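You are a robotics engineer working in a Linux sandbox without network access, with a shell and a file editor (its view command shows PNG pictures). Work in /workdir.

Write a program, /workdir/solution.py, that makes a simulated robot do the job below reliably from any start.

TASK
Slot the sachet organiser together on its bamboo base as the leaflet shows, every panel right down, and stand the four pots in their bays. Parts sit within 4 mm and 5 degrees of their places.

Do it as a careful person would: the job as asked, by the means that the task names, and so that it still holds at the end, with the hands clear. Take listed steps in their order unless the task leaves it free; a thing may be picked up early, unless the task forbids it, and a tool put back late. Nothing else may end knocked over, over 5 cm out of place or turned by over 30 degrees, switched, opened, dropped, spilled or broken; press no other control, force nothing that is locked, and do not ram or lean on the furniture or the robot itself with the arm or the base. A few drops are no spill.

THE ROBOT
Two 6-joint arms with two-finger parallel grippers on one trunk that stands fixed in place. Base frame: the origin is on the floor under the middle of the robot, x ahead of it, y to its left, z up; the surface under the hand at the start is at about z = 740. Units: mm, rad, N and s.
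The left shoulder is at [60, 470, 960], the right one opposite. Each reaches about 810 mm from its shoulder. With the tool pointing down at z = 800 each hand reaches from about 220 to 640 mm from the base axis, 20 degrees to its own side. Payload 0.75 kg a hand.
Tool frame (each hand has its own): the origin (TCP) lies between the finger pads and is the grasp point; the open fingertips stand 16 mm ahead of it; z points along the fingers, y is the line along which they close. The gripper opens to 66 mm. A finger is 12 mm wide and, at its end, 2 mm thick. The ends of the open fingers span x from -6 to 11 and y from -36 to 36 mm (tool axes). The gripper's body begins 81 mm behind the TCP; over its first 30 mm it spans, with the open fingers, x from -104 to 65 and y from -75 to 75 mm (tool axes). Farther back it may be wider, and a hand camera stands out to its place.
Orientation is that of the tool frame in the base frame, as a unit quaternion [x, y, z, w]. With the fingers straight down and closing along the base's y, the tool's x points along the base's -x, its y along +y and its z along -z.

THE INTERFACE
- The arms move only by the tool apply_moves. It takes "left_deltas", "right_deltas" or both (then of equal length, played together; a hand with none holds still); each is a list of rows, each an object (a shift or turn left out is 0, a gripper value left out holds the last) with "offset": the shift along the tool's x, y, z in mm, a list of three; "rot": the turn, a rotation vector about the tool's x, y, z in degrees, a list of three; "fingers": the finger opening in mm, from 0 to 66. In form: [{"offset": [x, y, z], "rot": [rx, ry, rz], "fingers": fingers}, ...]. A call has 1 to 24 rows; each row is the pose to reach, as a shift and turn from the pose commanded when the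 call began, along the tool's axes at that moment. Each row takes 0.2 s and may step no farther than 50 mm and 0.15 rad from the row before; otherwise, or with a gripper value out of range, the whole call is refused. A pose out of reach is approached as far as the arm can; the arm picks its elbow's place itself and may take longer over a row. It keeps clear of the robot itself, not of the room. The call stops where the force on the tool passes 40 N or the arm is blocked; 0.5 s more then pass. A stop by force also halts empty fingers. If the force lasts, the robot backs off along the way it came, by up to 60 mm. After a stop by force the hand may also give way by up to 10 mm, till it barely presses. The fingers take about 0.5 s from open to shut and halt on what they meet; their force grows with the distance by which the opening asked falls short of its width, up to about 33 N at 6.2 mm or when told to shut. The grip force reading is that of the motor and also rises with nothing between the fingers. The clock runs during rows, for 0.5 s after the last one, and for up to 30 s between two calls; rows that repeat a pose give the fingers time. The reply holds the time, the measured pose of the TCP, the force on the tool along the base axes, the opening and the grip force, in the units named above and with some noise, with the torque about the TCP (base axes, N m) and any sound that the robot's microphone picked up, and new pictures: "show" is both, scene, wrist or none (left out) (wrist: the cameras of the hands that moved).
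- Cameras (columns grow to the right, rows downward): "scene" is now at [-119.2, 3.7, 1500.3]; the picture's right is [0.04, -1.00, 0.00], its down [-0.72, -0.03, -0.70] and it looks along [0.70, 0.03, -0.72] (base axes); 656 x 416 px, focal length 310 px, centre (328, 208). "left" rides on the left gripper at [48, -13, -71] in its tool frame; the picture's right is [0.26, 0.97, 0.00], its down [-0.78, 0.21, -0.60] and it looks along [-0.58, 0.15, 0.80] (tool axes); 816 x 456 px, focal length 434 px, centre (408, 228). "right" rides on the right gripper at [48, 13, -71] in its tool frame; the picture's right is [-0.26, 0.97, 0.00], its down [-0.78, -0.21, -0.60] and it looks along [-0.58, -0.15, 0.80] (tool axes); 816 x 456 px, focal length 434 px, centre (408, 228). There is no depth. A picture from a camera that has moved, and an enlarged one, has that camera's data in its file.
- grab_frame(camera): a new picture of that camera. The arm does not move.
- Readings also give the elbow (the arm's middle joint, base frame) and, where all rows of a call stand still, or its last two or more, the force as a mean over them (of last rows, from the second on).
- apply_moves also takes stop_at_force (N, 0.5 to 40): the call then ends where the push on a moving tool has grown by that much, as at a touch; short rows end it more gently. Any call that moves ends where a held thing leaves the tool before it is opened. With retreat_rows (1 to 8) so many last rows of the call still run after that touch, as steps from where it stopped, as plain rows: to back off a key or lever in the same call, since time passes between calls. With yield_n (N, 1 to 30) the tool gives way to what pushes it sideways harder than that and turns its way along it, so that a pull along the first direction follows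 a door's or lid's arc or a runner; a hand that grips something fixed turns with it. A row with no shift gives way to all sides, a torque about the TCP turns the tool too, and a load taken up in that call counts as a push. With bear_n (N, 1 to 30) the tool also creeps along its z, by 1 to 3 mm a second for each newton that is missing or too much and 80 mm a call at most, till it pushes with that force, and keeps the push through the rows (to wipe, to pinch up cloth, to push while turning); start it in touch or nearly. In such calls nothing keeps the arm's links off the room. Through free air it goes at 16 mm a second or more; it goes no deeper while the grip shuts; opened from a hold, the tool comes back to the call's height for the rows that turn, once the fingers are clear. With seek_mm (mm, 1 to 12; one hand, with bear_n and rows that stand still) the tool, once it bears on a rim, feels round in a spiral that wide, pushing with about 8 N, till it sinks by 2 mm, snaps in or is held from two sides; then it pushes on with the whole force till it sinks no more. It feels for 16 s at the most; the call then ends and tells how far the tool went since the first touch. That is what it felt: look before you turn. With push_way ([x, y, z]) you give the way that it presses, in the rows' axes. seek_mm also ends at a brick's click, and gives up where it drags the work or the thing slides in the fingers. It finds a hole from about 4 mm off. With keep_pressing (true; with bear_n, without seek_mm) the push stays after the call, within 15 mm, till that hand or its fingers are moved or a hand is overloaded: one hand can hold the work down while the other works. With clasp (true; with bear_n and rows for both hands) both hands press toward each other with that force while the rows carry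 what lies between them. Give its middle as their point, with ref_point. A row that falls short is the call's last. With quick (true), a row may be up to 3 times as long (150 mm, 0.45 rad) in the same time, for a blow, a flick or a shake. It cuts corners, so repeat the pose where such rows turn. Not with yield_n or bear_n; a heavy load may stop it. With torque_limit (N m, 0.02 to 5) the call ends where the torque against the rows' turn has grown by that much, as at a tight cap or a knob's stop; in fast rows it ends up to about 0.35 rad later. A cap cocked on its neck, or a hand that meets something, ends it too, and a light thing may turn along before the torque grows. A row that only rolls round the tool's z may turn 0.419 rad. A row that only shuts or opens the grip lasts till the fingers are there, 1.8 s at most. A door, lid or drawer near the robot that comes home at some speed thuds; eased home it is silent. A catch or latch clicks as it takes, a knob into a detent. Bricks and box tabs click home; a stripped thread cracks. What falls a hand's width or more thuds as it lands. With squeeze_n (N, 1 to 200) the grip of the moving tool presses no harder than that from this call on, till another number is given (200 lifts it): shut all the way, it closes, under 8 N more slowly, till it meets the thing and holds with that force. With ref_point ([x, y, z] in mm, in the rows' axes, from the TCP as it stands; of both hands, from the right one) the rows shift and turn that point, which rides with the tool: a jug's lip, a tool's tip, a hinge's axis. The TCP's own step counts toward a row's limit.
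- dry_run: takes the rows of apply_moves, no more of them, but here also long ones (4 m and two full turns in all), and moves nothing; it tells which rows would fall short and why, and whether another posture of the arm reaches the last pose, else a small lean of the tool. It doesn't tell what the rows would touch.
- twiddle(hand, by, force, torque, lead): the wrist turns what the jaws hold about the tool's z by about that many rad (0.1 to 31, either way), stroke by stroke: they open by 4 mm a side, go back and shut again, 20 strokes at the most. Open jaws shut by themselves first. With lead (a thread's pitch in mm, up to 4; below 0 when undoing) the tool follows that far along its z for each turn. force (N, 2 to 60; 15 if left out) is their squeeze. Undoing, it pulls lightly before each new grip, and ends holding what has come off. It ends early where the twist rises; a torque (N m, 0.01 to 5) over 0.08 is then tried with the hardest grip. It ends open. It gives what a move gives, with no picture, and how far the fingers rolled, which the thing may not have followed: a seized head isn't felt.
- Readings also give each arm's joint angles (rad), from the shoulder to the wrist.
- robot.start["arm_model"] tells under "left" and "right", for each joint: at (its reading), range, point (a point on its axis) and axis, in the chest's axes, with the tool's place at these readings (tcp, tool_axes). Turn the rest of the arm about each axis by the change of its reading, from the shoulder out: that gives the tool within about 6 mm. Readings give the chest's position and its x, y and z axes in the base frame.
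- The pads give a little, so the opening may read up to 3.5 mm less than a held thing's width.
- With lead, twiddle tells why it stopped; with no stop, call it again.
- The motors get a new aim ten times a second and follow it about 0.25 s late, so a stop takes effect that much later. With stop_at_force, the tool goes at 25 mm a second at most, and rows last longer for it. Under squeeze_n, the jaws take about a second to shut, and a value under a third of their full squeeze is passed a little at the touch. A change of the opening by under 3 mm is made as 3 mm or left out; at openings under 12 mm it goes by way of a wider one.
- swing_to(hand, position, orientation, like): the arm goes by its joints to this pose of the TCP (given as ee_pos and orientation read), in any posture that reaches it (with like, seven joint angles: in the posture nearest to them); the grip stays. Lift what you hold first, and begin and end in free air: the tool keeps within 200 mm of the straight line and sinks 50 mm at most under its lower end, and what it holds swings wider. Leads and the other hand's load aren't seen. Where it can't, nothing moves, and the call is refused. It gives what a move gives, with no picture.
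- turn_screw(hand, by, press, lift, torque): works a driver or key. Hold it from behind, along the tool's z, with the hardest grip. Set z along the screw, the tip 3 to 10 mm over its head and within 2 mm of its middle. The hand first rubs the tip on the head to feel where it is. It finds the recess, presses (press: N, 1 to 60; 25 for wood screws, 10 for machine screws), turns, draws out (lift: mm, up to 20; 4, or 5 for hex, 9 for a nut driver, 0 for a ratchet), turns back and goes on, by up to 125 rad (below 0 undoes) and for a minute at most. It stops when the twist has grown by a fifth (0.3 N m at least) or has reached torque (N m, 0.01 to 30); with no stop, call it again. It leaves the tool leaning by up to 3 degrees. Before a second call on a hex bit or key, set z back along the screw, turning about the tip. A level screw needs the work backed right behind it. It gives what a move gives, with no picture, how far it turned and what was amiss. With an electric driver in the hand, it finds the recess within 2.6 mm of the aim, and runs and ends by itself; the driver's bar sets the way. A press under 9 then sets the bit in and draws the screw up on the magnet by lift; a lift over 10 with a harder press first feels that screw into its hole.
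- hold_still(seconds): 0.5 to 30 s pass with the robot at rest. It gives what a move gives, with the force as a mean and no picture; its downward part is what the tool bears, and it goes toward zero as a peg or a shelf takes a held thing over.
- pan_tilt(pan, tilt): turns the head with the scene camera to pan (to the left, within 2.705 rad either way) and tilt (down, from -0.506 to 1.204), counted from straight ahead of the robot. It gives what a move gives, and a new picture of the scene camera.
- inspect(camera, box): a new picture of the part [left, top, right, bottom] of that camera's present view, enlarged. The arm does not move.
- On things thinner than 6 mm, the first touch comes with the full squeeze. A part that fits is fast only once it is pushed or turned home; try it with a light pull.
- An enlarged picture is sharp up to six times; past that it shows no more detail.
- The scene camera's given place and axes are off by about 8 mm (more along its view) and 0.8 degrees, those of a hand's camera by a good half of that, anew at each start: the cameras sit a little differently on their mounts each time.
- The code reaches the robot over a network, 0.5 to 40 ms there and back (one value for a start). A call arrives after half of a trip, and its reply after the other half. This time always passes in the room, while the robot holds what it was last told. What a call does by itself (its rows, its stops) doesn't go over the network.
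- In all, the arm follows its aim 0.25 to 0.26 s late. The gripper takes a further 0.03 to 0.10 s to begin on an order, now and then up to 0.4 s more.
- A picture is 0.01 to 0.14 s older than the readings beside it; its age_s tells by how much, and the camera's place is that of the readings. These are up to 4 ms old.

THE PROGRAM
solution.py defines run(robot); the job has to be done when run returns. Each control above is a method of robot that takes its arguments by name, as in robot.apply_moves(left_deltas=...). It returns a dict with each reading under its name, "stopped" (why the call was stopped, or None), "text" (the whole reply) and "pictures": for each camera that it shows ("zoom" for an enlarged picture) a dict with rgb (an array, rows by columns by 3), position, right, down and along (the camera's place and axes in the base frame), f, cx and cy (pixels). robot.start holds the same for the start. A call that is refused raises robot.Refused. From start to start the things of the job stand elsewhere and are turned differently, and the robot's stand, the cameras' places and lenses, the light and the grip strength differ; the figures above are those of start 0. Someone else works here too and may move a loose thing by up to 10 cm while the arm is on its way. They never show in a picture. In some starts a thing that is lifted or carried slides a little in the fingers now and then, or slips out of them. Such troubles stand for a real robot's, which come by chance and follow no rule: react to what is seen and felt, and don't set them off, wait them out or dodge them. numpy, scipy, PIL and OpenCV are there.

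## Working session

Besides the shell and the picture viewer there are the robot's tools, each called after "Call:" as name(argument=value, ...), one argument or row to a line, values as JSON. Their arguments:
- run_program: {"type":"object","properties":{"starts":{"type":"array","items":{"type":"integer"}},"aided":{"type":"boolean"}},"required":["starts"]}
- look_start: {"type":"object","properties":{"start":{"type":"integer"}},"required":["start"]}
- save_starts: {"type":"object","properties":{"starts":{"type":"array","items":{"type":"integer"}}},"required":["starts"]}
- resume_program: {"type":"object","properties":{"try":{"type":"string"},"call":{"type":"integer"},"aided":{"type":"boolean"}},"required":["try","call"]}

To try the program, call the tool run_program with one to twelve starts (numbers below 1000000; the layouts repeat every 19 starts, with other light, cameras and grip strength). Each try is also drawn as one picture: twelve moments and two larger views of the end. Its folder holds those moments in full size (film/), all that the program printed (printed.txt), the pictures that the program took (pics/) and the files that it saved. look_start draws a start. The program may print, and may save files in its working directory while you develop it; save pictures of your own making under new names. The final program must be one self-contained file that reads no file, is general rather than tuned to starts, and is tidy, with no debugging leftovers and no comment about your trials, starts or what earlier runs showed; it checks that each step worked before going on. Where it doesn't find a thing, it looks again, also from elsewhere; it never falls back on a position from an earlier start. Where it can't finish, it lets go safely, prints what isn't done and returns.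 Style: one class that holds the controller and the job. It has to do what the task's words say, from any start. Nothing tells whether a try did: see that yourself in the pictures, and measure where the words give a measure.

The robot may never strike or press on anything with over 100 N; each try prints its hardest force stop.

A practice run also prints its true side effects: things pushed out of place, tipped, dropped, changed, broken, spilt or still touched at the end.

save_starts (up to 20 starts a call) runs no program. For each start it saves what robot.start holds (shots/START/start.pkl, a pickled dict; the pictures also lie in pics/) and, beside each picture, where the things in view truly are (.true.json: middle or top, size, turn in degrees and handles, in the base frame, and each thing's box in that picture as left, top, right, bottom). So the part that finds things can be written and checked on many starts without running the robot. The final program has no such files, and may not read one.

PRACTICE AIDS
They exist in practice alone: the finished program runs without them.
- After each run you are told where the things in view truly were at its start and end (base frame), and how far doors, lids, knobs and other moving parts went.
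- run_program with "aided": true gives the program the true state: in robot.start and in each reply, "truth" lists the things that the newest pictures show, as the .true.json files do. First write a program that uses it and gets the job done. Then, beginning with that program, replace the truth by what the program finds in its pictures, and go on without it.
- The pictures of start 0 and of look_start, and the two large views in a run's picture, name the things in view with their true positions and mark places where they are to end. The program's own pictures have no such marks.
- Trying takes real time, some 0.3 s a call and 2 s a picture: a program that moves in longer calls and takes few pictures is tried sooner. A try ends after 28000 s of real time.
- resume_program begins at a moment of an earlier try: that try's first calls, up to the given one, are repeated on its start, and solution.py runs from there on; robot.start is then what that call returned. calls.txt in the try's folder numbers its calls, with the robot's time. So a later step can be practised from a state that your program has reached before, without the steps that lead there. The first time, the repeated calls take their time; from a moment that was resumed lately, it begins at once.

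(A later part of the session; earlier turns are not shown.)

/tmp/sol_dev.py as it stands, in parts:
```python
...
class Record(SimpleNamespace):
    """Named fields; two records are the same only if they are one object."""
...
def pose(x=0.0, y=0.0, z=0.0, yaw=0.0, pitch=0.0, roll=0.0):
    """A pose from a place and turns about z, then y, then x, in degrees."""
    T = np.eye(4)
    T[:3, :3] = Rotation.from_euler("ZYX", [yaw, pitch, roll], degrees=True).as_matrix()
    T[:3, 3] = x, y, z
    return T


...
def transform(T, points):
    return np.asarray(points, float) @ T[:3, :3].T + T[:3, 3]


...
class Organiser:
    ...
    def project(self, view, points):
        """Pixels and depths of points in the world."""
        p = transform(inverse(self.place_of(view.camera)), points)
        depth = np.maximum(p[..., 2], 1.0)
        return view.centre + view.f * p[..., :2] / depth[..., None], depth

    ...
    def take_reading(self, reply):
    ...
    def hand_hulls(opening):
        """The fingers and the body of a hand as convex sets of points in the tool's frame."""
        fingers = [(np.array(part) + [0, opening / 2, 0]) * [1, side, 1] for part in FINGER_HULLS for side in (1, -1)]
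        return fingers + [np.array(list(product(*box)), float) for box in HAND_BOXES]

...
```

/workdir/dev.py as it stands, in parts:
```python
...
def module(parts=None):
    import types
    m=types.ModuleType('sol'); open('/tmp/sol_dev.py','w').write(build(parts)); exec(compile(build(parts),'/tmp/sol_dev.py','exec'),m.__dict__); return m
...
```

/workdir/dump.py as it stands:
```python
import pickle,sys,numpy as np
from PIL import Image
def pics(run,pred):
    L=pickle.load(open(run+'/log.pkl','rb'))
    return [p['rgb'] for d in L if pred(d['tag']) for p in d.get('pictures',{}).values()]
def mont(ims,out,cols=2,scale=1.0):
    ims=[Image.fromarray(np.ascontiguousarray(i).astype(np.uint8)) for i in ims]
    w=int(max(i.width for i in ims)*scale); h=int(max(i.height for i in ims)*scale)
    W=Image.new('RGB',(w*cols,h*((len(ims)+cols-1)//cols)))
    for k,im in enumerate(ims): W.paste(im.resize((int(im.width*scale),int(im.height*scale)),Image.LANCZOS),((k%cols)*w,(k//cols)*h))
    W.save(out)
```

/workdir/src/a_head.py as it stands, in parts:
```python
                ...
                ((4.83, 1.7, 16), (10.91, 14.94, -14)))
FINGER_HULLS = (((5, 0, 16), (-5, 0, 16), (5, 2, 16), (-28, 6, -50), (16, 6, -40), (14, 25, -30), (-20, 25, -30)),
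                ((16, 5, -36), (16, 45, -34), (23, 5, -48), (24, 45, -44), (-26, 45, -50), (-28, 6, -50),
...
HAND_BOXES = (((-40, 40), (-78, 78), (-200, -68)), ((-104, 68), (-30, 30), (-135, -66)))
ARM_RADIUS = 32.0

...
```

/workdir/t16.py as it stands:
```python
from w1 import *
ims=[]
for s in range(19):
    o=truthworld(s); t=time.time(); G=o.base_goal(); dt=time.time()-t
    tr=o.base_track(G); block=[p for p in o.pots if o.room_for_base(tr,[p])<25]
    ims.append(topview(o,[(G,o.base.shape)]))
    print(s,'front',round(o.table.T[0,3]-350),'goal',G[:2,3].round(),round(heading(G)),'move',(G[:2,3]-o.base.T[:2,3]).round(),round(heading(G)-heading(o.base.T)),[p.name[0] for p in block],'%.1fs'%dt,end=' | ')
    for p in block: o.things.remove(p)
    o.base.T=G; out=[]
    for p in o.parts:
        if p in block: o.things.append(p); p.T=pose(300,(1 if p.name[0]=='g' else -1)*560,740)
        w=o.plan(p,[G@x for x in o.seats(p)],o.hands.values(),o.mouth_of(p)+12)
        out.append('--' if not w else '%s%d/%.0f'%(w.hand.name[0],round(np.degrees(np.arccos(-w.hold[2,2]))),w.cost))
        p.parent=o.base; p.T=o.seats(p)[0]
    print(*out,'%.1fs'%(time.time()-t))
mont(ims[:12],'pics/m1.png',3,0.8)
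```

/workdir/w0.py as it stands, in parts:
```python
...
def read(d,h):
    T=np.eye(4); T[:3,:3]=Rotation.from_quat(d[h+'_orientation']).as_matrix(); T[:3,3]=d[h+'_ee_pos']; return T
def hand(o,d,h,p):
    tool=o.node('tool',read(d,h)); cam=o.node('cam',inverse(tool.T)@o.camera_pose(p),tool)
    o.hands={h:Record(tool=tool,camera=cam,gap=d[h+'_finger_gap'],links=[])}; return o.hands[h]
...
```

Call:
run_program(
  starts=[0,7,15],
  aided=true,
)

```text
start 0: the program ran to its end; ended at 204 s after 131 calls; force stops 0; side effects: none; picture: runs/013_start0/film.png
truly, at the start (base frame, mm): organiser base middle [453.0, 147.0, 749.0], turned -83.0 degrees; organiser divider middle [483.0, 497.0, 800.0], turned -86.0 degrees; organiser divider middle [485.0, 459.0, 800.0], turned -86.0 degrees; organiser divider middle [487.0, 421.0, 800.0], turned -86.0 degrees; organiser divider middle [490.0, 383.0, 800.0], turned -86.0 degrees; organiser divider middle [492.0, 345.0, 800.0], turned -86.0 degrees; notched organiser wall middle [435.0, -105.0, 767.0], turned 0.0 degrees; low organiser wall middle [435.0, -185.0, 778.0], turned 0.0 degrees; tall organiser wall middle [435.0, -145.0, 790.0], turned 0.0 degrees; yellow sugar pot middle [476.0, -358.0, 799.0], turned 63.0 degrees; green tea pot middle [301.0, 203.0, 799.0], turned -95.0 degrees; blue coffee pot middle [368.0, -274.0, 799.0], turned 91.0 degrees; red straw pot middle [298.0, -32.0, 799.0], turned -17.0 degrees; wall holder middle [435.0, -145.0, 748.0], turned -90.0 degrees; divider holder middle [487.0, 421.0, 749.0], turned -86.0 degrees; leaflet middle [727.0, 16.0, 873.0], turned -93.0 degrees
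truly, at the end (base frame, mm): organiser base middle [453.0, 147.0, 749.0], turned -83.0 degrees; organiser divider middle [483.0, 497.0, 800.0], turned -86.0 degrees; organiser divider middle [485.0, 459.0, 800.0], turned -86.0 degrees; organiser divider middle [487.0, 421.0, 800.0], turned -86.0 degrees; organiser divider middle [490.0, 383.0, 800.0], turned -86.0 degrees; organiser divider middle [492.0, 345.0, 800.0], turned -86.0 degrees; notched organiser wall middle [435.0, -105.0, 767.0], turned 0.0 degrees; low organiser wall middle [435.0, -185.0, 778.0], turned 0.0 degrees; tall organiser wall middle [435.0, -145.0, 790.0], turned 0.0 degrees; yellow sugar pot middle [476.0, -358.0, 799.0], turned 63.0 degrees; green tea pot middle [301.0, 203.0, 799.0], turned -95.0 degrees; blue coffee pot middle [368.0, -274.0, 799.0], turned 91.0 degrees; red straw pot middle [298.0, -32.0, 799.0], turned -17.0 degrees; wall holder middle [435.0, -145.0, 748.0], turned -90.0 degrees; divider holder middle [487.0, 421.0, 749.0], turned -86.0 degrees; leaflet middle [727.0, 16.0, 873.0], turned -93.0 degrees
[24 23s] camera True finger 1.00/71 finger 0.92/66 finger 1.00/76 finger 0.82/77
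[25 23s] left pred [ -6.8  -3.1   0.7   1.  -10.4  -3.5] res [-0. -0.  0. -0. -0. -0.] share 0.86
[27 26s] left pred [-0.7  0.9  0.2  3.1  1.5  1.1] res [ 0.1  0.2 -0.   0.4 -0.2  0.4] share 0.91
[29 30s] left pred [ 0.7 -0.  -0.3  1.4  1.9  0.8] res [ 0.  -0.  -0.2  0.2  0.2  0.1] share 0.90
[31 33s] left pred [-0.4 -1.5  0.9 -2.9  1.2 -0.6] res [-0.3 -0.9  0.4 -1.5  1.  -0.5] share 0.89
[33 36s] left pred [ 1.4  0.9  0.3 -0.1 -0.5 -0.3] res [ 0.3  0.1  0.2 -0.  -0.3 -0.2] share 0.88
[35 40s] left pred [ 0.5 -0.3  0.4  1.6 -1.   0.1] res [ 0.3 -0.1  0.1  0.6 -0.5  0.3] share 0.87
[37 43s] left pred [ 0.8 -0.5 -1.7  1.   0.6  0.7] res [ 0.3 -0.3 -1.2  0.6  0.4  0.6] share 0.91
[43 55s] camera True finger 0.98/65 finger 1.00/70 finger 0.97/77 finger 1.00/76
[44 55s] right pred [  1.2 -11.    3.3   4.4  20.4 -40.4] res [-0.  -0.  -0.  -0.   0.  -0.1] share 0.82
[46 58s] right pred [ 0.  -0.9 -0.7 -1.9  0.6  1.4] res [-0.  -0.2 -0.2 -0.3  0.2  0.4] share 0.81
[48 61s] right pred [-0.4 -1.3 -3.6 -3.4  1.7 -0.8] res [-0.1 -0.2 -1.4 -0.8  0.7 -0.1] share 0.84
[50 65s] right pred [-0.5 -0.5 -0.3 -1.6 -0.3  0.4] res [-0.3 -0.4 -0.2 -0.7 -0.2  0.2] share 0.82
[52 68s] right pred [-0.  -0.7  1.   0.5  1.2 -0.7] res [ 0.  -0.4  0.3  0.2  0.4 -0.3] share 0.84
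[54 71s] right pred [ 0.2 -1.7  2.8 -3.2 -1.5  0.5] res [ 0.1 -0.6  0.4 -0.8 -0.5 -0.2] share 0.72
[56 74s] right pred [ 0.8  0.6 -0.3 -1.6 -2.4  1.8] res [ 0.4  0.2 -0.3 -0.8 -1.4  1.5] share 0.86
[57 79s] checkpoint prepared
[62 92s] checkpoint side
[69 107s] settle [-1.  -0.5 -0.9  2.9 -0.7  0.2] [ 0.2 -0.1 -0.1  2.7 -0.  -0.4] 4 6
[81 125s] settle [ 0.1 -0.5  0.   0.9 -2.1 -0.9] [ 0.1 -1.1  1.4  2.  -0.8 -2. ] 10 15
[88 136s] settle [-0.6 -0.  -0.5 -1.1 -0.1  0.7] [-0.4 -0.1 -0.1 -0.2 -0.5  2.1] 5 7
[94 145s] settle [-1.1 -0.9 -0.5  0.6 -3.4 -0.2] [-0.2 -0.3 -0.1  1.2 -0.1 -0.6] 4 6
[106 164s] settle [ 0.7 -0.6 -0.5  0.8  1.6  2.3] [0.9 0.1 0.3 1.9 1.1 1.8] 10 16
[118 183s] settle [-1.9  2.1  0.9 -2.5  0.9 -3.2] [ 0.  -0.3  0.3  1.2 -1.9 -1.4] 10 15
[127 198s] settle [ 0.9 -1.3 -1.7  1.2 -0.7  0.6] [ 0.1 -0.2 -0.3 -0.6 -0.1 -0.7] 7 12
[131 204s] settle [ 0.4  1.2  0.2 -1.4  2.7 -1.3] [-0.2  0.2 -0.2  0.2  1.2 -1.8] 2 3

start 7: the program ran to its end; ended at 207 s after 132 calls; force stops 0; side effects: none; picture: runs/013_start7/film.png
truly, at the start (base frame, mm): organiser base middle [534.0, 176.0, 749.0], turned -84.0 degrees; organiser divider middle [515.0, 539.0, 800.0], turned -94.0 degrees; organiser divider middle [512.0, 501.0, 800.0], turned -94.0 degrees; organiser divider middle [510.0, 463.0, 800.0], turned -94.0 degrees; organiser divider middle [507.0, 425.0, 800.0], turned -94.0 degrees; organiser divider middle [505.0, 388.0, 800.0], turned -94.0 degrees; notched organiser wall middle [552.0, -37.0, 767.0], turned 0.0 degrees; low organiser wall middle [553.0, -117.0, 778.0], turned 0.0 degrees; tall organiser wall middle [552.0, -77.0, 790.0], turned 0.0 degrees; yellow sugar pot middle [640.0, -234.0, 799.0], turned -156.0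 degrees; green tea pot middle [363.0, 265.0, 799.0], turned -63.0 degrees; blue coffee pot middle [464.0, -226.0, 799.0], turned -90.0 degrees; red straw pot middle [366.0, 170.0, 799.0], turned -42.0 degrees; divider holder middle [510.0, 463.0, 749.0], turned -94.0 degrees; wall holder middle [552.0, -77.0, 748.0], turned -90.0 degrees
truly, at the end (base frame, mm): organiser base middle [534.0, 176.0, 749.0], turned -84.0 degrees; organiser divider middle [515.0, 539.0, 800.0], turned -94.0 degrees; organiser divider middle [512.0, 501.0, 800.0], turned -94.0 degrees; organiser divider middle [510.0, 463.0, 800.0], turned -94.0 degrees; organiser divider middle [507.0, 425.0, 800.0], turned -94.0 degrees; organiser divider middle [505.0, 388.0, 800.0], turned -94.0 degrees; notched organiser wall middle [552.0, -37.0, 767.0], turned 0.0 degrees; low organiser wall middle [553.0, -117.0, 778.0], turned 0.0 degrees; tall organiser wall middle [552.0, -77.0, 790.0], turned 0.0 degrees; yellow sugar pot middle [640.0, -234.0, 799.0], turned -156.0 degrees; green tea pot middle [363.0, 265.0, 799.0], turned -63.0 degrees; blue coffee pot middle [464.0, -226.0, 799.0], turned -90.0 degrees; red straw pot middle [366.0, 170.0, 799.0], turned -42.0 degrees; wall holder middle [552.0, -77.0, 748.0], turned -90.0 degrees; divider holder middle [510.0, 463.0, 749.0], turned -94.0 degrees
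[24 24s] camera True finger 1.00/78 finger 1.00/62 finger 1.00/79 finger 0.72/79
[25 24s] left pred [ 3.7  3.6 -1.8 12.3 -4.5  7.4] res [ 0.   0.   0.   0.1 -0.   0. ] share 0.88
[27 27s] left pred [-2.1  1.7  0.2  5.   6.3  1.2] res [ 0.1  0.2 -0.   0.4  0.1 -0.1] share 0.86
[29 31s] left pred [ 0.2 -0.4 -0.2  2.4  0.2 -2.8] res [-0.  -0.  -0.2  0.4  0.  -0.4] share 0.86
[31 34s] left pred [-0.   0.5  0.4  0.5 -0.5  1.3] res [ 0.   0.3  0.2  0.3 -0.4  0.9] share 0.88
[33 37s] left pred [-1.3  0.4  0.4 -1.   0.1  2.5] res [-0.3  0.2  0.  -0.1 -0.1  1.9] share 0.92
[35 41s] left pred [ 2.4  1.6  1.5  2.6 -2.6  1.1] res [ 1.8  0.9  0.9  0.6 -1.7  0.9] share 0.85
[37 44s] left pred [ 0.7 -0.6 -0.9 -0.8  0.5 -1.9] res [ 0.3 -0.3 -0.6 -0.6  0.2 -1.6] share 0.84
[43 56s] camera True finger 0.97/69 finger 0.99/74 finger 0.77/79 finger 0.99/79
[44 56s] right pred [ -3.4   1.   -0.1  -3.7   9.6 -16.8] res [-0. -0. -0. -0.  0. -0.] share 0.88
[46 59s] right pred [-0.7 -0.4 -0.1 -3.7  1.2 -1.2] res [-0.3 -0.2 -0.2 -0.5  0.1 -0.4] share 0.84
[48 63s] right pred [ 0.4 -0.7 -2.2 -2.6 -0.8 -2.1] res [ 0.1 -0.1 -0.5 -0.6  0.2 -0. ] share 0.93
[50 66s] right pred [-0.2 -0.5  0.  -0.9 -0.1 -0.8] res [-0.1 -0.4  0.  -0.5 -0.  -0.5] share 0.91
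[52 68s] right pred [-0.2 -0.5  1.1  3.4  1.6 -0.9] res [ 0.  -0.2  0.5  1.8  0.8 -0.5] share 0.86
[54 72s] right pred [ 1.6 -0.3 -0.2 -1.8  1.3  0.3] res [ 0.8 -0.3 -0.3 -0.8  0.6  0.1] share 0.83
[56 75s] right pred [ 1.7 -1.4 -0.9 -1.2 -0.3 -0.1] res [ 0.9 -1.  -0.5 -0.7 -0.1 -0.1] share 0.86
[57 80s] checkpoint prepared
[62 93s] checkpoint side
[66 104s] settle [-0.5 -0.  -1.7  1.9 -0.5 -3.4] [ 0.   0.2 -0.2 -0.1  1.8 -4.2] 1 2
[71 112s] settle [-0.4 -0.7 -0.7 -1.1 -0.4 -2.5] [ 0.2  0.2 -0.3  0.3  1.3 -3.8] 3 5
[83 129s] settle [-0.9 -1.6 -1.5  3.3 -0.9  2.2] [-0.6 -0.3 -0.1  1.1 -0.2  0.7] 10 14
[91 141s] settle [ 0.2 -1.1 -2.1  5.1 -2.1  0.4] [-0.2  0.2 -0.4 -0.9 -0.6 -1.4] 6 9
[100 156s] settle [-0.4 -1.7 -0.7  2.4  0.6  1.7] [-0.1  0.2 -0.2 -1.2  0.3  1.6] 7 12
[112 174s] settle [ 0.9 -1.6 -0.3  0.9  1.3  1.7] [-0.3 -0.2 -0.1  1.3  0.5  0.6] 10 14
[124 194s] settle [-0.5 -0.4 -2.1  2.4 -1.  -2.4] [-0.1 -0.5  0.6 -1.5  2.6 -0. ] 10 17
[132 207s] settle [-2.1  1.1  0.6 -0.8 -1.4 -5.8] [-0.3 -0.1 -0.1  1.5 -0.   0.7] 6 10

start 15: the program ran to its end; ended at 189 s after 120 calls; force stops 0; side effects: none; picture: runs/013_start15/film.png
truly, at the start (base frame, mm): organiser base middle [555.0, 50.0, 749.0], turned -90.0 degrees; organiser divider middle [612.0, 404.0, 800.0], turned -107.0 degrees; organiser divider middle [601.0, 367.0, 800.0], turned -107.0 degrees; organiser divider middle [590.0, 331.0, 800.0], turned -107.0 degrees; organiser divider middle [579.0, 295.0, 800.0], turned -107.0 degrees; organiser divider middle [567.0, 258.0, 800.0], turned -107.0 degrees; notched organiser wall middle [521.0, -157.0, 767.0], turned 3.0 degrees; low organiser wall middle [526.0, -236.0, 778.0], turned 3.0 degrees; tall organiser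 wall middle [524.0, -196.0, 790.0], turned 3.0 degrees; yellow sugar pot middle [642.0, -400.0, 799.0], turned 104.0 degrees; green tea pot middle [409.0, 136.0, 799.0], turned -88.0 degrees; blue coffee pot middle [497.0, -405.0, 799.0], turned 169.0 degrees; red straw pot middle [416.0, 45.0, 799.0], turned 121.0 degrees; wall holder middle [524.0, -196.0, 748.0], turned -87.0 degrees; divider holder middle [590.0, 331.0, 749.0], turned -107.0 degrees
truly, at the end (base frame, mm): organiser base middle [555.0, 50.0, 749.0], turned -90.0 degrees; organiser divider middle [612.0, 404.0, 800.0], turned -107.0 degrees; organiser divider middle [601.0, 367.0, 800.0], turned -107.0 degrees; organiser divider middle [590.0, 331.0, 800.0], turned -107.0 degrees; organiser divider middle [579.0, 295.0, 800.0], turned -107.0 degrees; organiser divider middle [567.0, 258.0, 800.0], turned -107.0 degrees; notched organiser wall middle [521.0, -157.0, 767.0], turned 3.0 degrees; low organiser wall middle [526.0, -236.0, 778.0], turned 3.0 degrees; tall organiser wall middle [524.0, -196.0, 790.0], turned 3.0 degrees; yellow sugar pot middle [642.0, -400.0, 799.0], turned 104.0 degrees; green tea pot middle [409.0, 136.0, 799.0], turned -88.0 degrees; blue coffee pot middle [497.0, -405.0, 799.0], turned 169.0 degrees; red straw pot middle [416.0, 45.0, 799.0], turned 121.0 degrees; divider holder middle [590.0, 331.0, 749.0], turned -107.0 degrees; wall holder middle [524.0, -196.0, 748.0], turned -87.0 degrees
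[24 24s] camera True finger 1.00/71 finger 0.94/31 finger 1.00/77 finger 0.92/76
[25 24s] left pred [ -3.7  -4.7  -0.5  15.8 -18.5   4.7] res [ 0.   0.   0.   0.1 -0.   0. ] share 0.91
[27 27s] left pred [-0.4  1.4  0.4  3.4  4.8  2.6] res [ 0.   0.3 -0.1  0.3 -0.1  0.2] share 0.84
[29 31s] left pred [-0.4 -0.9  0.6 -0.6  1.5 -3.3] res [-0.1 -0.2  0.  -0.   0.1 -0.6] share 0.89
[31 35s] left pred [ 1.   0.7  0.6  0.7 -0.7 -0.3] res [ 0.5  0.4  0.3  0.3 -0.6 -0.1] share 0.93
[33 38s] left pred [-0.2 -0.7 -0.4 -0.9 -0.6 -0.8] res [-0.  -0.2 -0.1 -0.3 -0.  -0.6] share 0.90
[35 41s] left pred [-0.6  0.8  1.3  0.6 -2.7  0. ] res [-0.   0.3  0.5 -0.  -1.5  0.1] share 0.83
[37 44s] left pred [ 1.8 -1.1  0.2  0.2  0.1 -3. ] res [ 0.7 -0.5  0.1 -0.1  0.  -2.7] share 0.87
[43 56s] camera True finger 0.96/70 finger 1.00/75 finger 0.73/79 finger 1.00/79
[44 56s] right pred [  1.5  -2.6   1.2  16.4  13.7 -59.2] res [-0.  -0.  -0.   0.   0.  -0.1] share 0.72
[46 59s] right pred [-0.3  0.7  0.6 -2.   1.9  1.5] res [-0.1  0.2  0.1  0.   0.3  0.8] share 0.77
[48 63s] right pred [ 0.5 -1.1 -1.9 -2.3 -1.9 -1.7] res [ 0.  -0.2 -0.4 -0.5  0.  -0. ] share 0.83
[50 66s] right pred [ 0.4  0.9 -0.  -2.4  0.4 -0.3] res [ 0.2  0.6 -0.  -1.2  0.2 -0.2] share 0.83
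[52 69s] right pred [ 0.2 -0.6  0.9  0.3 -1.2 -2.6] res [ 0.1 -0.3  0.6  0.  -0.9 -2.1] share 0.90
[54 72s] right pred [2.6 2.4 0.5 2.3 0.4 0.3] res [ 1.3  0.3 -0.1  0.7 -0.1  0.1] share 0.71
[56 75s] right pred [-0.  -0.8  1.   1.2 -1.8 -0.1] res [-0.  -0.4  0.6  0.7 -1.  -0. ] share 0.75
[57 80s] checkpoint prepared
[62 94s] checkpoint side
[68 107s] settle [-1.4  0.6 -1.7  1.2 -1.1 -1.8] [-0.3 -0.1 -0.5  1.1  0.2 -0.6] 3 5
[74 117s] settle [ 1.9 -0.4  0.6 -2.9  0.7  1.3] [ 0.  -0.   0.6  0.  -0.5 -1.4] 4 6
[76 120s] settle [-0.  -0.2 -0.5  1.9  0.2  0.5] [-0.  -0.2 -0.5  1.9  0.2  0.5] 0 0
[81 128s] settle [-0.5 -0.8 -0.9  2.  -3.3  1.4] [-0.1  0.2 -0.1 -1.8 -1.4  2.7] 3 5
[89 140s] settle [-1.2  0.2 -0.3  1.6 -1.2  0.1] [ 0.1 -0.  -0.4 -0.7  0.4  2.2] 6 9
[97 154s] settle [ 2.8 -1.4  1.2 -2.   2.7  3.2] [ 0.3 -0.1 -0.2  1.4  0.5 -1.8] 6 10
[108 170s] settle [-0.  -1.4  0.2 -0.9  0.5  2.9] [-0.1  0.3 -0.2 -0.6  1.2 -0.7] 9 13
[120 189s] settle [-1.7 -0.5  0.1  0.1 -1.3 -3.6] [-0.2  0.2 -0.8  0.1  1.3 -4.9] 10 16
```

```bash
cd /workdir; python3 -c "
from dump import *
fs=['runs/013_start%d/side%d.png'%(s,k) for s in (0,7) for k in (0,1)]
mont([np.array(Image.open(f).convert('RGB'))[::-1,::-1] for f in fs],'pics/m1.png',2,1)"
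```

```text
(no output)
```

View /workdir/pics/m1.png

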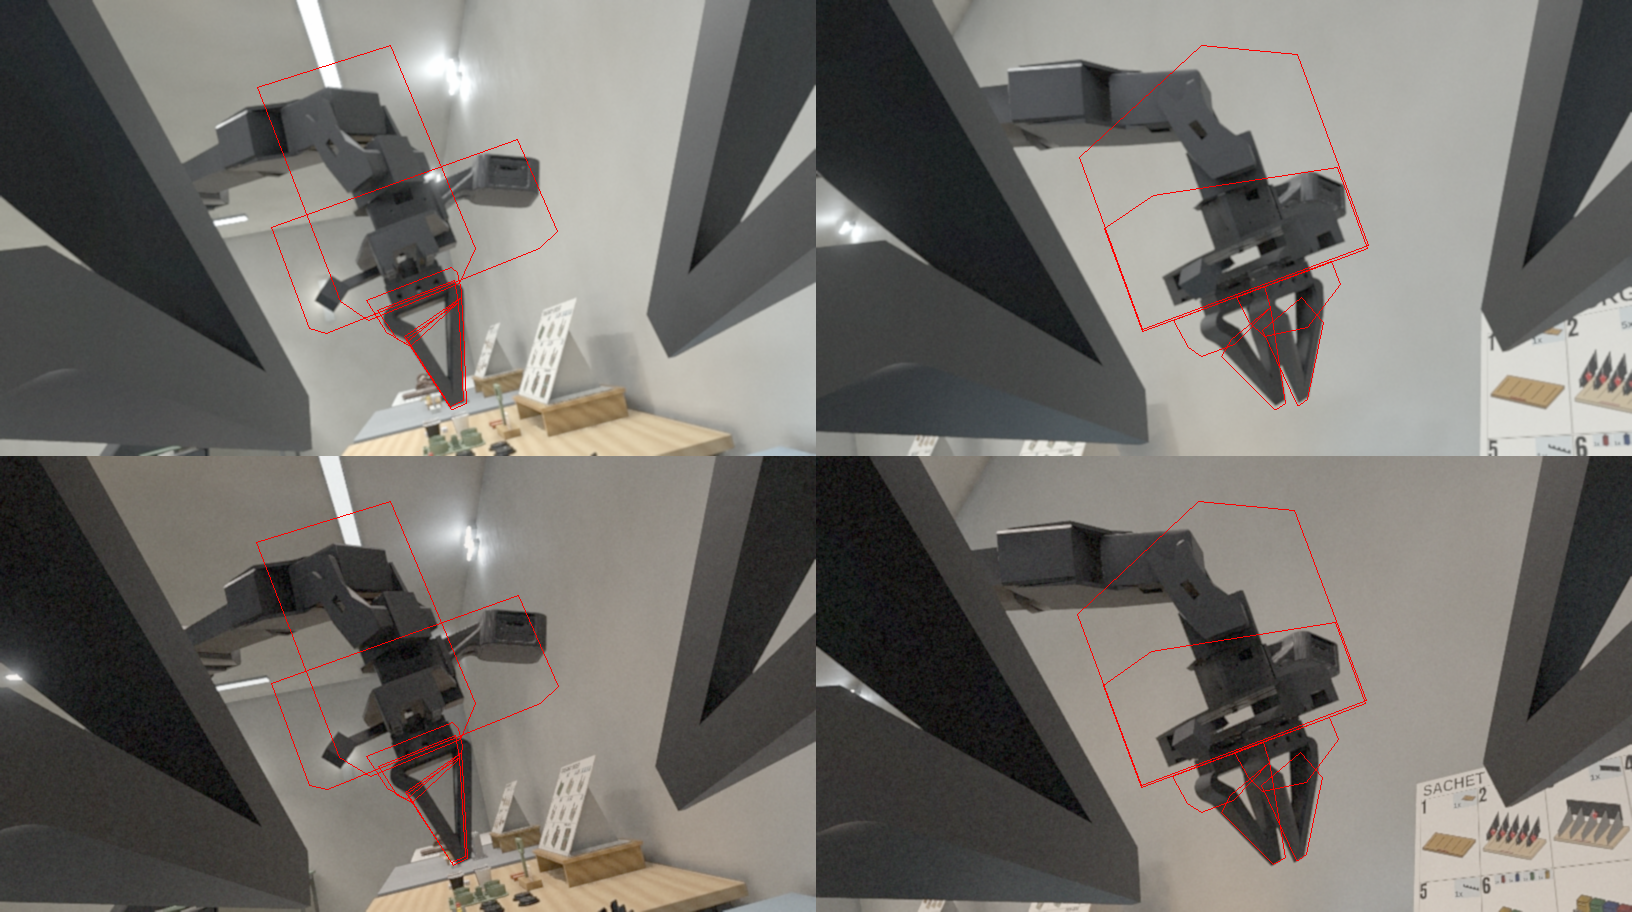

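```bash
cd /workdir; cat > w2.py <<'EOF'
# load a checkpoint offline
from dev import *
import dev,time
m=module(); globals().update({k:v for k,v in vars(m).items() if k[:2]!='__'}); dev.Record=Record
from PIL import Image
def load(run,name,cls=None):
    o=(cls or Organiser).__new__(cls or Organiser); n,d=pickle.load(open(f'/workdir/runs/{run}/ck_{name}.pkl','rb')); vars(o).update(d); o.n=n; return o
def calls(run): return pickle.load(open(f'/workdir/runs/{run}/calls.pkl','rb'))
EOF
cat > t20.py <<'EOF'
from w2 import *
run='013_start0'; o=load(run,'side'); C=calls(run)
print([(c[0],c[1]) for c in C[56:63]], list(C[59][3])[:30]); import os; fs=sorted(f for f in os.listdir(f'runs/{run}/pics') if f.endswith('png')); print(fs[-12:])
ins=[c for c in C if c[1]=='inspect'][-2:]; zs=[f for f in fs if 'zoom' in f][-2:]
g=np.mgrid[-110:80:1.5,0:85:1.5,-140:20:1.5]; P=g.reshape(3,-1).T; keep=np.ones(len(P),bool); ims=[]
for c,f in zip(ins,zs):
    for cc in C[56:c[0]]: o.take_reading(cc[3])
    j=json.load(open(f'runs/{run}/pics/'+f[:-3]+'json')); rgb=np.array(Image.open(f'runs/{run}/pics/'+f).convert('RGB'))
    if 'f' not in j: print(j)
    v=Record(camera=o.right.camera,f=j['f'],centre=np.array([j['cx'],j['cy']]))
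    dark=cv2.GaussianBlur(rgb.mean(2),(0,0),.7)<85; ims.append(np.dstack([dark*255]*3))
    for s in (1,-1):
        q=o.project(v,transform(o.left.tool.T,P*[1,s,1]))[0].astype(int); ok=((q>=0)&(q<[816,456])).all(1); q=np.clip(q,0,[815,455])
        keep&=dark[q[:,1],q[:,0]]|~ok|((s<0)&(P[:,0]>30)&(P[:,2]<-60))
K=P[keep]; print('gap',o.left.gap)
for z in range(15,-140,-6):
    k=K[(K[:,2]<=z)&(K[:,2]>z-6)]
    if len(k): print(z,'x',k[:,0].min(),k[:,0].max(),'y',k[:,1].min(),k[:,1].max(),'| x at y>45',(k[k[:,1]>45,0].min(),k[k[:,1]>45,0].max()) if (k[:,1]>45).any() else '','| x at ymax',k[k[:,1]>k[:,1].max()-3,0].mean().round())
mont(ims,'pics/m1.png',2,.6)
EOF
python3 t20.py
```

```text
[(57, 'apply_moves'), (58, 'apply_moves'), (59, 'apply_moves'), (60, 'inspect'), (61, 'apply_moves'), (62, 'inspect'), (63, 'apply_moves')] ['stopped', 'text', '1.29 times; it has an f, cx and cy of its own', 'truth']
['042_left.png', '047_right.png', '049_right.png', '050_right.png', '053_right.png', '055_right.png', '058_right.png', '060_right.png', '063_right.png', '065_right.png', '071_zoom.png', '073_zoom.png']
gap 22.1
15 x -23.0 7.0 y 0.0 19.5 | x at y>45  | x at ymax -0.0
9 x -29.0 8.5 y 0.0 24.0 | x at y>45  | x at ymax -1.0
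3 x -32.0 19.0 y 0.0 28.5 | x at y>45  | x at ymax -1.0
-3 x -38.0 20.5 y 0.0 33.0 | x at y>45  | x at ymax -1.0
-9 x -41.0 19.0 y 0.0 34.5 | x at y>45  | x at ymax -2.0
-15 x -23.0 13.0 y 0.0 36.0 | x at y>45  | x at ymax -3.0
-21 x -23.0 14.5 y 0.0 40.5 | x at y>45  | x at ymax -3.0
-27 x -24.5 14.5 y 0.0 42.0 | x at y>45  | x at ymax -4.0
-33 x -26.0 16.0 y 0.0 45.0 | x at y>45  | x at ymax -6.0
-39 x -29.0 22.0 y 0.0 52.5 | x at y>45 (np.float64(8.5), np.float64(11.5)) | x at ymax 8.0
-45 x -30.5 25.0 y 0.0 58.5 | x at y>45 (np.float64(7.0), np.float64(13.0)) | x at ymax 7.0
-51 x -33.5 25.0 y 0.0 54.0 | x at y>45 (np.float64(-20.0), np.float64(11.5)) | x at ymax 11.0
-57 x -32.0 25.0 y 0.0 63.0 | x at y>45 (np.float64(-18.5), np.float64(13.0)) | x at ymax -0.0
-63 x -30.5 19.0 y 0.0 57.0 | x at y>45 (np.float64(-14.0), np.float64(7.0)) | x at ymax -1.0
-69 x -32.0 16.0 y 0.0 57.0 | x at y>45 (np.float64(-14.0), np.float64(7.0)) | x at ymax -1.0
-75 x -35.0 58.0 y 0.0 84.0 | x at y>45 (np.float64(-35.0), np.float64(17.5)) | x at ymax -4.0
-81 x -39.5 64.0 y 0.0 84.0 | x at y>45 (np.float64(-36.5), np.float64(64.0)) | x at ymax -2.0
-87 x -42.5 68.5 y 0.0 84.0 | x at y>45 (np.float64(-30.5), np.float64(68.5)) | x at ymax 8.0
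-93 x -107.0 73.0 y 0.0 84.0 | x at y>45 (np.float64(-38.0), np.float64(73.0)) | x at ymax 8.0
-99 x -110.0 73.0 y 0.0 84.0 | x at y>45 (np.float64(-50.0), np.float64(73.0)) | x at ymax 7.0
-105 x -110.0 68.5 y 0.0 84.0 | x at y>45 (np.float64(-50.0), np.float64(68.5)) | x at ymax -1.0
-111 x -110.0 16.0 y 0.0 72.0 | x at y>45 (np.float64(-50.0), np.float64(-23.0)) | x at ymax -44.0
-117 x -110.0 14.5 y 0.0 63.0 | x at y>45 (np.float64(-80.0), np.float64(-23.0)) | x at ymax -48.0
-123 x -110.0 10.0 y 0.0 61.5 | x at y>45 (np.float64(-36.5), np.float64(-23.0)) | x at ymax -34.0
-129 x -110.0 19.0 y 0.0 48.0 | x at y>45 (np.float64(-36.5), np.float64(-36.5)) | x at ymax -36.0
-135 x -101.0 11.5 y 0.0 39.0 | x at y>45  | x at ymax -13.0
```

```bash
cd /workdir; python3 - <<'EOF'
s=open('src/a_head.py').read()
a=s.index("FINGER_HULLS ="); b=s.index("ARM_RADIUS")
s=s[:a]+'''FINGER_HULLS = (((5, 0, 16), (-5, 0, 16), (5, 2, 16), (-5, 2, 16), (-28, 6, -50), (16, 5, -40), (16, 27, -40),
                 (-22, 27, -45)),
                ((16, 5, -37), (16, 30, -38), (24, 5, -48), (24, 35, -47), (24, 35, -58), (24, 6, -58),
                 (-26, 33, -52), (-28, 6, -50), (14, 8, -78), (14, 38, -78), (-29, 8, -78), (-26, 38, -78)))
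HAND_BOXES = (((-36, 24), (-77, 77), (-112, -78)), ((-32, 30), (-36, 36), (-215, -110)),
              ((20, 64), (-28, 28), (-105, -72)), ((-106, -30), (-28, 28), (-140, -90)))
'''+s[b:]
open('src/a_head.py','w').write(s)
EOF
cat > t21.py <<'EOF'
from w2 import *
import os
run='013_start0'; o=load(run,'side'); C=calls(run); fs=sorted(f for f in os.listdir(f'runs/{run}/pics') if f.endswith('png'))
ins=[c for c in C if c[1]=='inspect'][-2:]; zs=[f for f in fs if 'zoom' in f][-2:]; ims=[]
def ov(rgb,v,H,hs,S=1):
    im=cv2.resize((255*(rgb/255)**.55).astype(np.uint8),None,fx=S,fy=S)
    for h in hs: cv2.polylines(im,[cv2.convexHull((S*np.clip(o.project(v,transform(H.tool.T,h))[0],-3e4,3e4)).astype(np.int32))],True,(255,0,0),1)
    return im
for c,f in zip(ins,zs):
    for cc in C[56:c[0]]: o.take_reading(cc[3])
    j=json.load(open(f'runs/{run}/pics/'+f[:-3]+'json')); rgb=np.array(Image.open(f'runs/{run}/pics/'+f).convert('RGB'))
    v=Record(camera=o.right.camera,f=j['f'],centre=np.array([j['cx'],j['cy']]))
    ims.append(ov(rgb,v,o.left,o.hand_hulls(22),2)[::-1,::-1][250:,500:1316][:620])
L=log('009_start0'); D=[d for d in L if d['tag']=='fing' and 'left' in d['pictures']]
for d in (D[0],D[1],D[-2],D[-1]):
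    p=d['pictures']['left']; v=Record(camera=o.left.camera,f=p['f'],centre=np.array([p['cx'],p['cy']])); ims.append(ov(p['rgb'],v,o.left,o.hand_hulls(d['left_finger_gap'])[:4]))
mont(ims,'pics/m1.png',2,.8)
EOF
python3 t21.py
```

```text
(no output)
```

View /workdir/pics/m1.png

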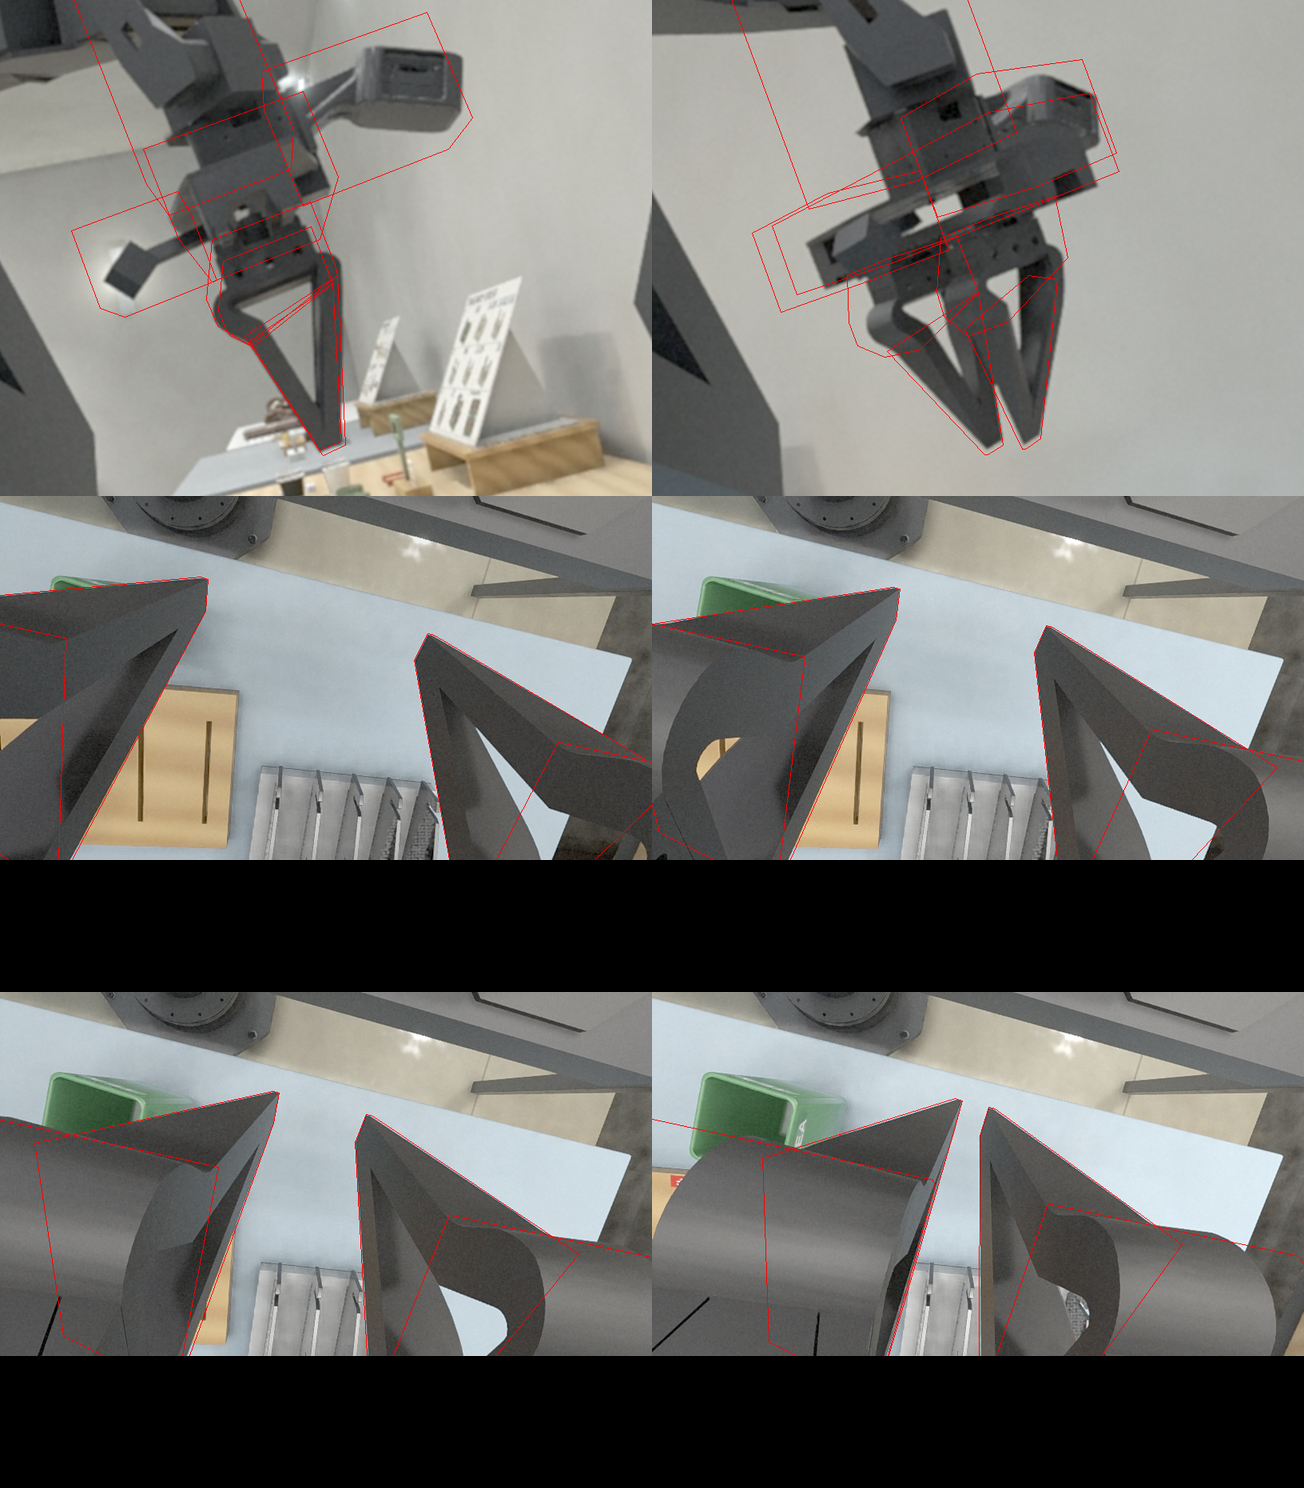

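```bash
cd /workdir; sed -i 's/(24, 35, -47)/(24, 35, -46)/' src/a_head.py; python3 - <<'EOF'
s=open('/workdir/t16.py').read()
s=s.replace("""'%s%d/%.0f'%(w.hand.name[0],round(np.degrees(np.arccos(-w.hold[2,2]))),w.cost)""","""'%s%d%s/%.0f'%(w.hand.name[0],round(np.degrees(np.arccos(-w.hold[2,2]))),('@%d'%round((w.hold@pose(z=16))[0,3]) if p in o.walls else ''),w.cost)""")
open('/workdir/t16.py','w').write(s)
EOF
python3 t16.py
```

```text
0 front 233 goal [333.  87.] -91 move [-120.  -60.] -8 ['g', 'r'] 0.4s | l10/0 l10/0 l10/0 l10/0 l25/2 r35@-13/4 r20@-13/3 r15@-22/2 r50/9 l0/0 r30/3 r20/2 1.0s
1 front 268 goal [407.  56.] -109 move [-70.  20.] -20 ['g', 'r'] 0.5s | l10/0 l10/0 l15/0 l25/1 l35/3 r35@-13/3 r20@-13/3 r20@-13/2 r50/8 l20/3 r30/3 r10/2 1.1s
2 front 273 goal [391.  74.] -98 move [-130.  -20.] -20 ['g', 'r'] 0.5s | l10/0 l10/0 l10/0 l20/1 l25/4 r35@-13/4 r20@-13/4 r20@-13/2 -- l10/1 r40/4 r20/2 1.0s
3 front 275 goal [369. 121.] -90 move [-120.  -40.] 4 ['g', 'r'] 0.5s | l10/0 l10/0 l10/0 l10/0 l25/2 r35@-75/7 r20@-75/5 r20@-75/4 -- l0/0 r40/5 r30/3 1.0s
4 front 237 goal [372.  63.] -107 move [-120.   40.] -48 ['g', 'r'] 0.4s | l10/0 l10/0 l10/0 l15/1 l25/2 r30@-13/3 r20@-13/2 r20@-13/2 r50/7 l10/1 r30/3 r10/1 0.9s
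5 front 225 goal [330.  86.] -94 move [-110.    0.] -8 ['g', 'r'] 0.4s | l10/0 l10/0 l10/0 l10/0 l25/2 r35@-13/4 r20@-13/2 r20@-13/2 r50/8 l0/0 r30/3 r10/2 0.9s
6 front 286 goal [390.  89.] -92 move [-150.  -30.] -16 ['g', 'r'] 0.4s | l10/0 l10/0 l10/0 l15/1 l30/3 r30@-75/6 r20@-75/4 r20@-75/4 -- l10/1 r40/5 r30/3 0.9s
7 front 278 goal [374. 156.] -88 move [-160.  -20.] -4 ['g', 'r'] 0.5s | l10/0 l10/0 l10/0 l10/0 l15/1 r35@-75/10 r20@-75/8 r25@-13/8 -- l0/0 r50/7 r40/5 1.0s
8 front 337 goal [435.  79.] -89 move [-100.  -40.] -4 ['g', 'r'] 0.5s | l20/1 l15/1 l15/1 l30/2 l40/6 r35@-75/9 r20@-75/6 r20@-75/4 -- l20/2 r50/6 r30/5 1.1s
9 front 279 goal [401.  85.] -102 move [-150.  -20.] -16 ['g', 'r'] 0.5s | l10/0 l15/0 l15/1 l20/1 l30/2 r30@-75/5 r20@-75/4 r20@-22/3 -- l10/1 r40/4 r20/2 1.1s
10 front 231 goal [366.  68.] -107 move [-110.   20.] -16 ['g', 'r'] 0.4s | l10/0 l10/0 l10/0 l15/1 l30/2 r30@-13/3 r20@-13/2 r20@-13/2 r50/7 l10/1 r30/3 r10/1 1.0s
11 front 225 goal [349.  17.] -99 move [-140.   10.] -16 ['g', 'r'] 0.5s | l10/0 l10/0 l10/1 l25/3 l35/8 r25@-13/2 r10@-22/1 r10@-22/1 r40/4 l20/2 r20/1 r0/0 1.0s
12 front 281 goal [428.  56.] -114 move [-100.   10.] -36 ['g', 'r'] 0.4s | l10/0 l10/0 l20/1 l25/1 l35/3 r35@-13/3 r20@-13/3 r15@-31/4 -- l20/5 r30/3 r20/2 1.2s
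13 front 282 goal [380. 130.] -92 move [-170.  -40.] -8 ['g', 'r'] 0.5s | l10/0 l10/0 l10/0 l10/0 l20/1 r35@-75/7 r20@-75/6 r20@-75/4 -- l0/0 r50/6 r30/4 0.9s
14 front 222 goal [315. 120.] -90 move [-140.  -30.] 0 ['g', 'r'] 0.4s | l10/0 l10/0 l10/0 l10/0 l10/1 r35@-13/5 r20@-75/4 r15@-31/4 -- l0/0 r40/4 r20/2 1.0s
15 front 330 goal [475.  60.] -114 move [-80.  10.] -24 ['g', 'r'] 0.4s | l20/1 l20/1 l25/1 l35/2 l40/3 r30@-75/5 r20@-75/4 r20@-75/4 -- l50/10 r40/4 r30/3 0.9s
16 front 221 goal [317. 105.] -91 move [-170.  -20.] 8 ['g', 'r'] 0.4s | l10/0 l10/0 l10/0 l10/0 l15/1 r35@-13/4 r20@-13/3 r20@-13/2 -- l0/0 r30/4 r20/2 0.9s
17 front 285 goal [390.  92.] -93 move [-140.  -10.] -8 ['g', 'r'] 0.5s | l10/0 l10/0 l10/0 l15/1 l30/3 r30@-75/6 r20@-75/4 r20@-22/3 -- l0/1 r40/5 r30/3 1.0s
18 front 236 goal [364.  70.] -105 move [-120.  -60.] -16 ['g', 'r'] 0.4s | l10/0 l10/0 l10/0 l15/1 l30/2 r30@-13/3 r20@-13/2 r20@-13/2 r50/7 l10/1 r30/3 r10/1 0.9s
```

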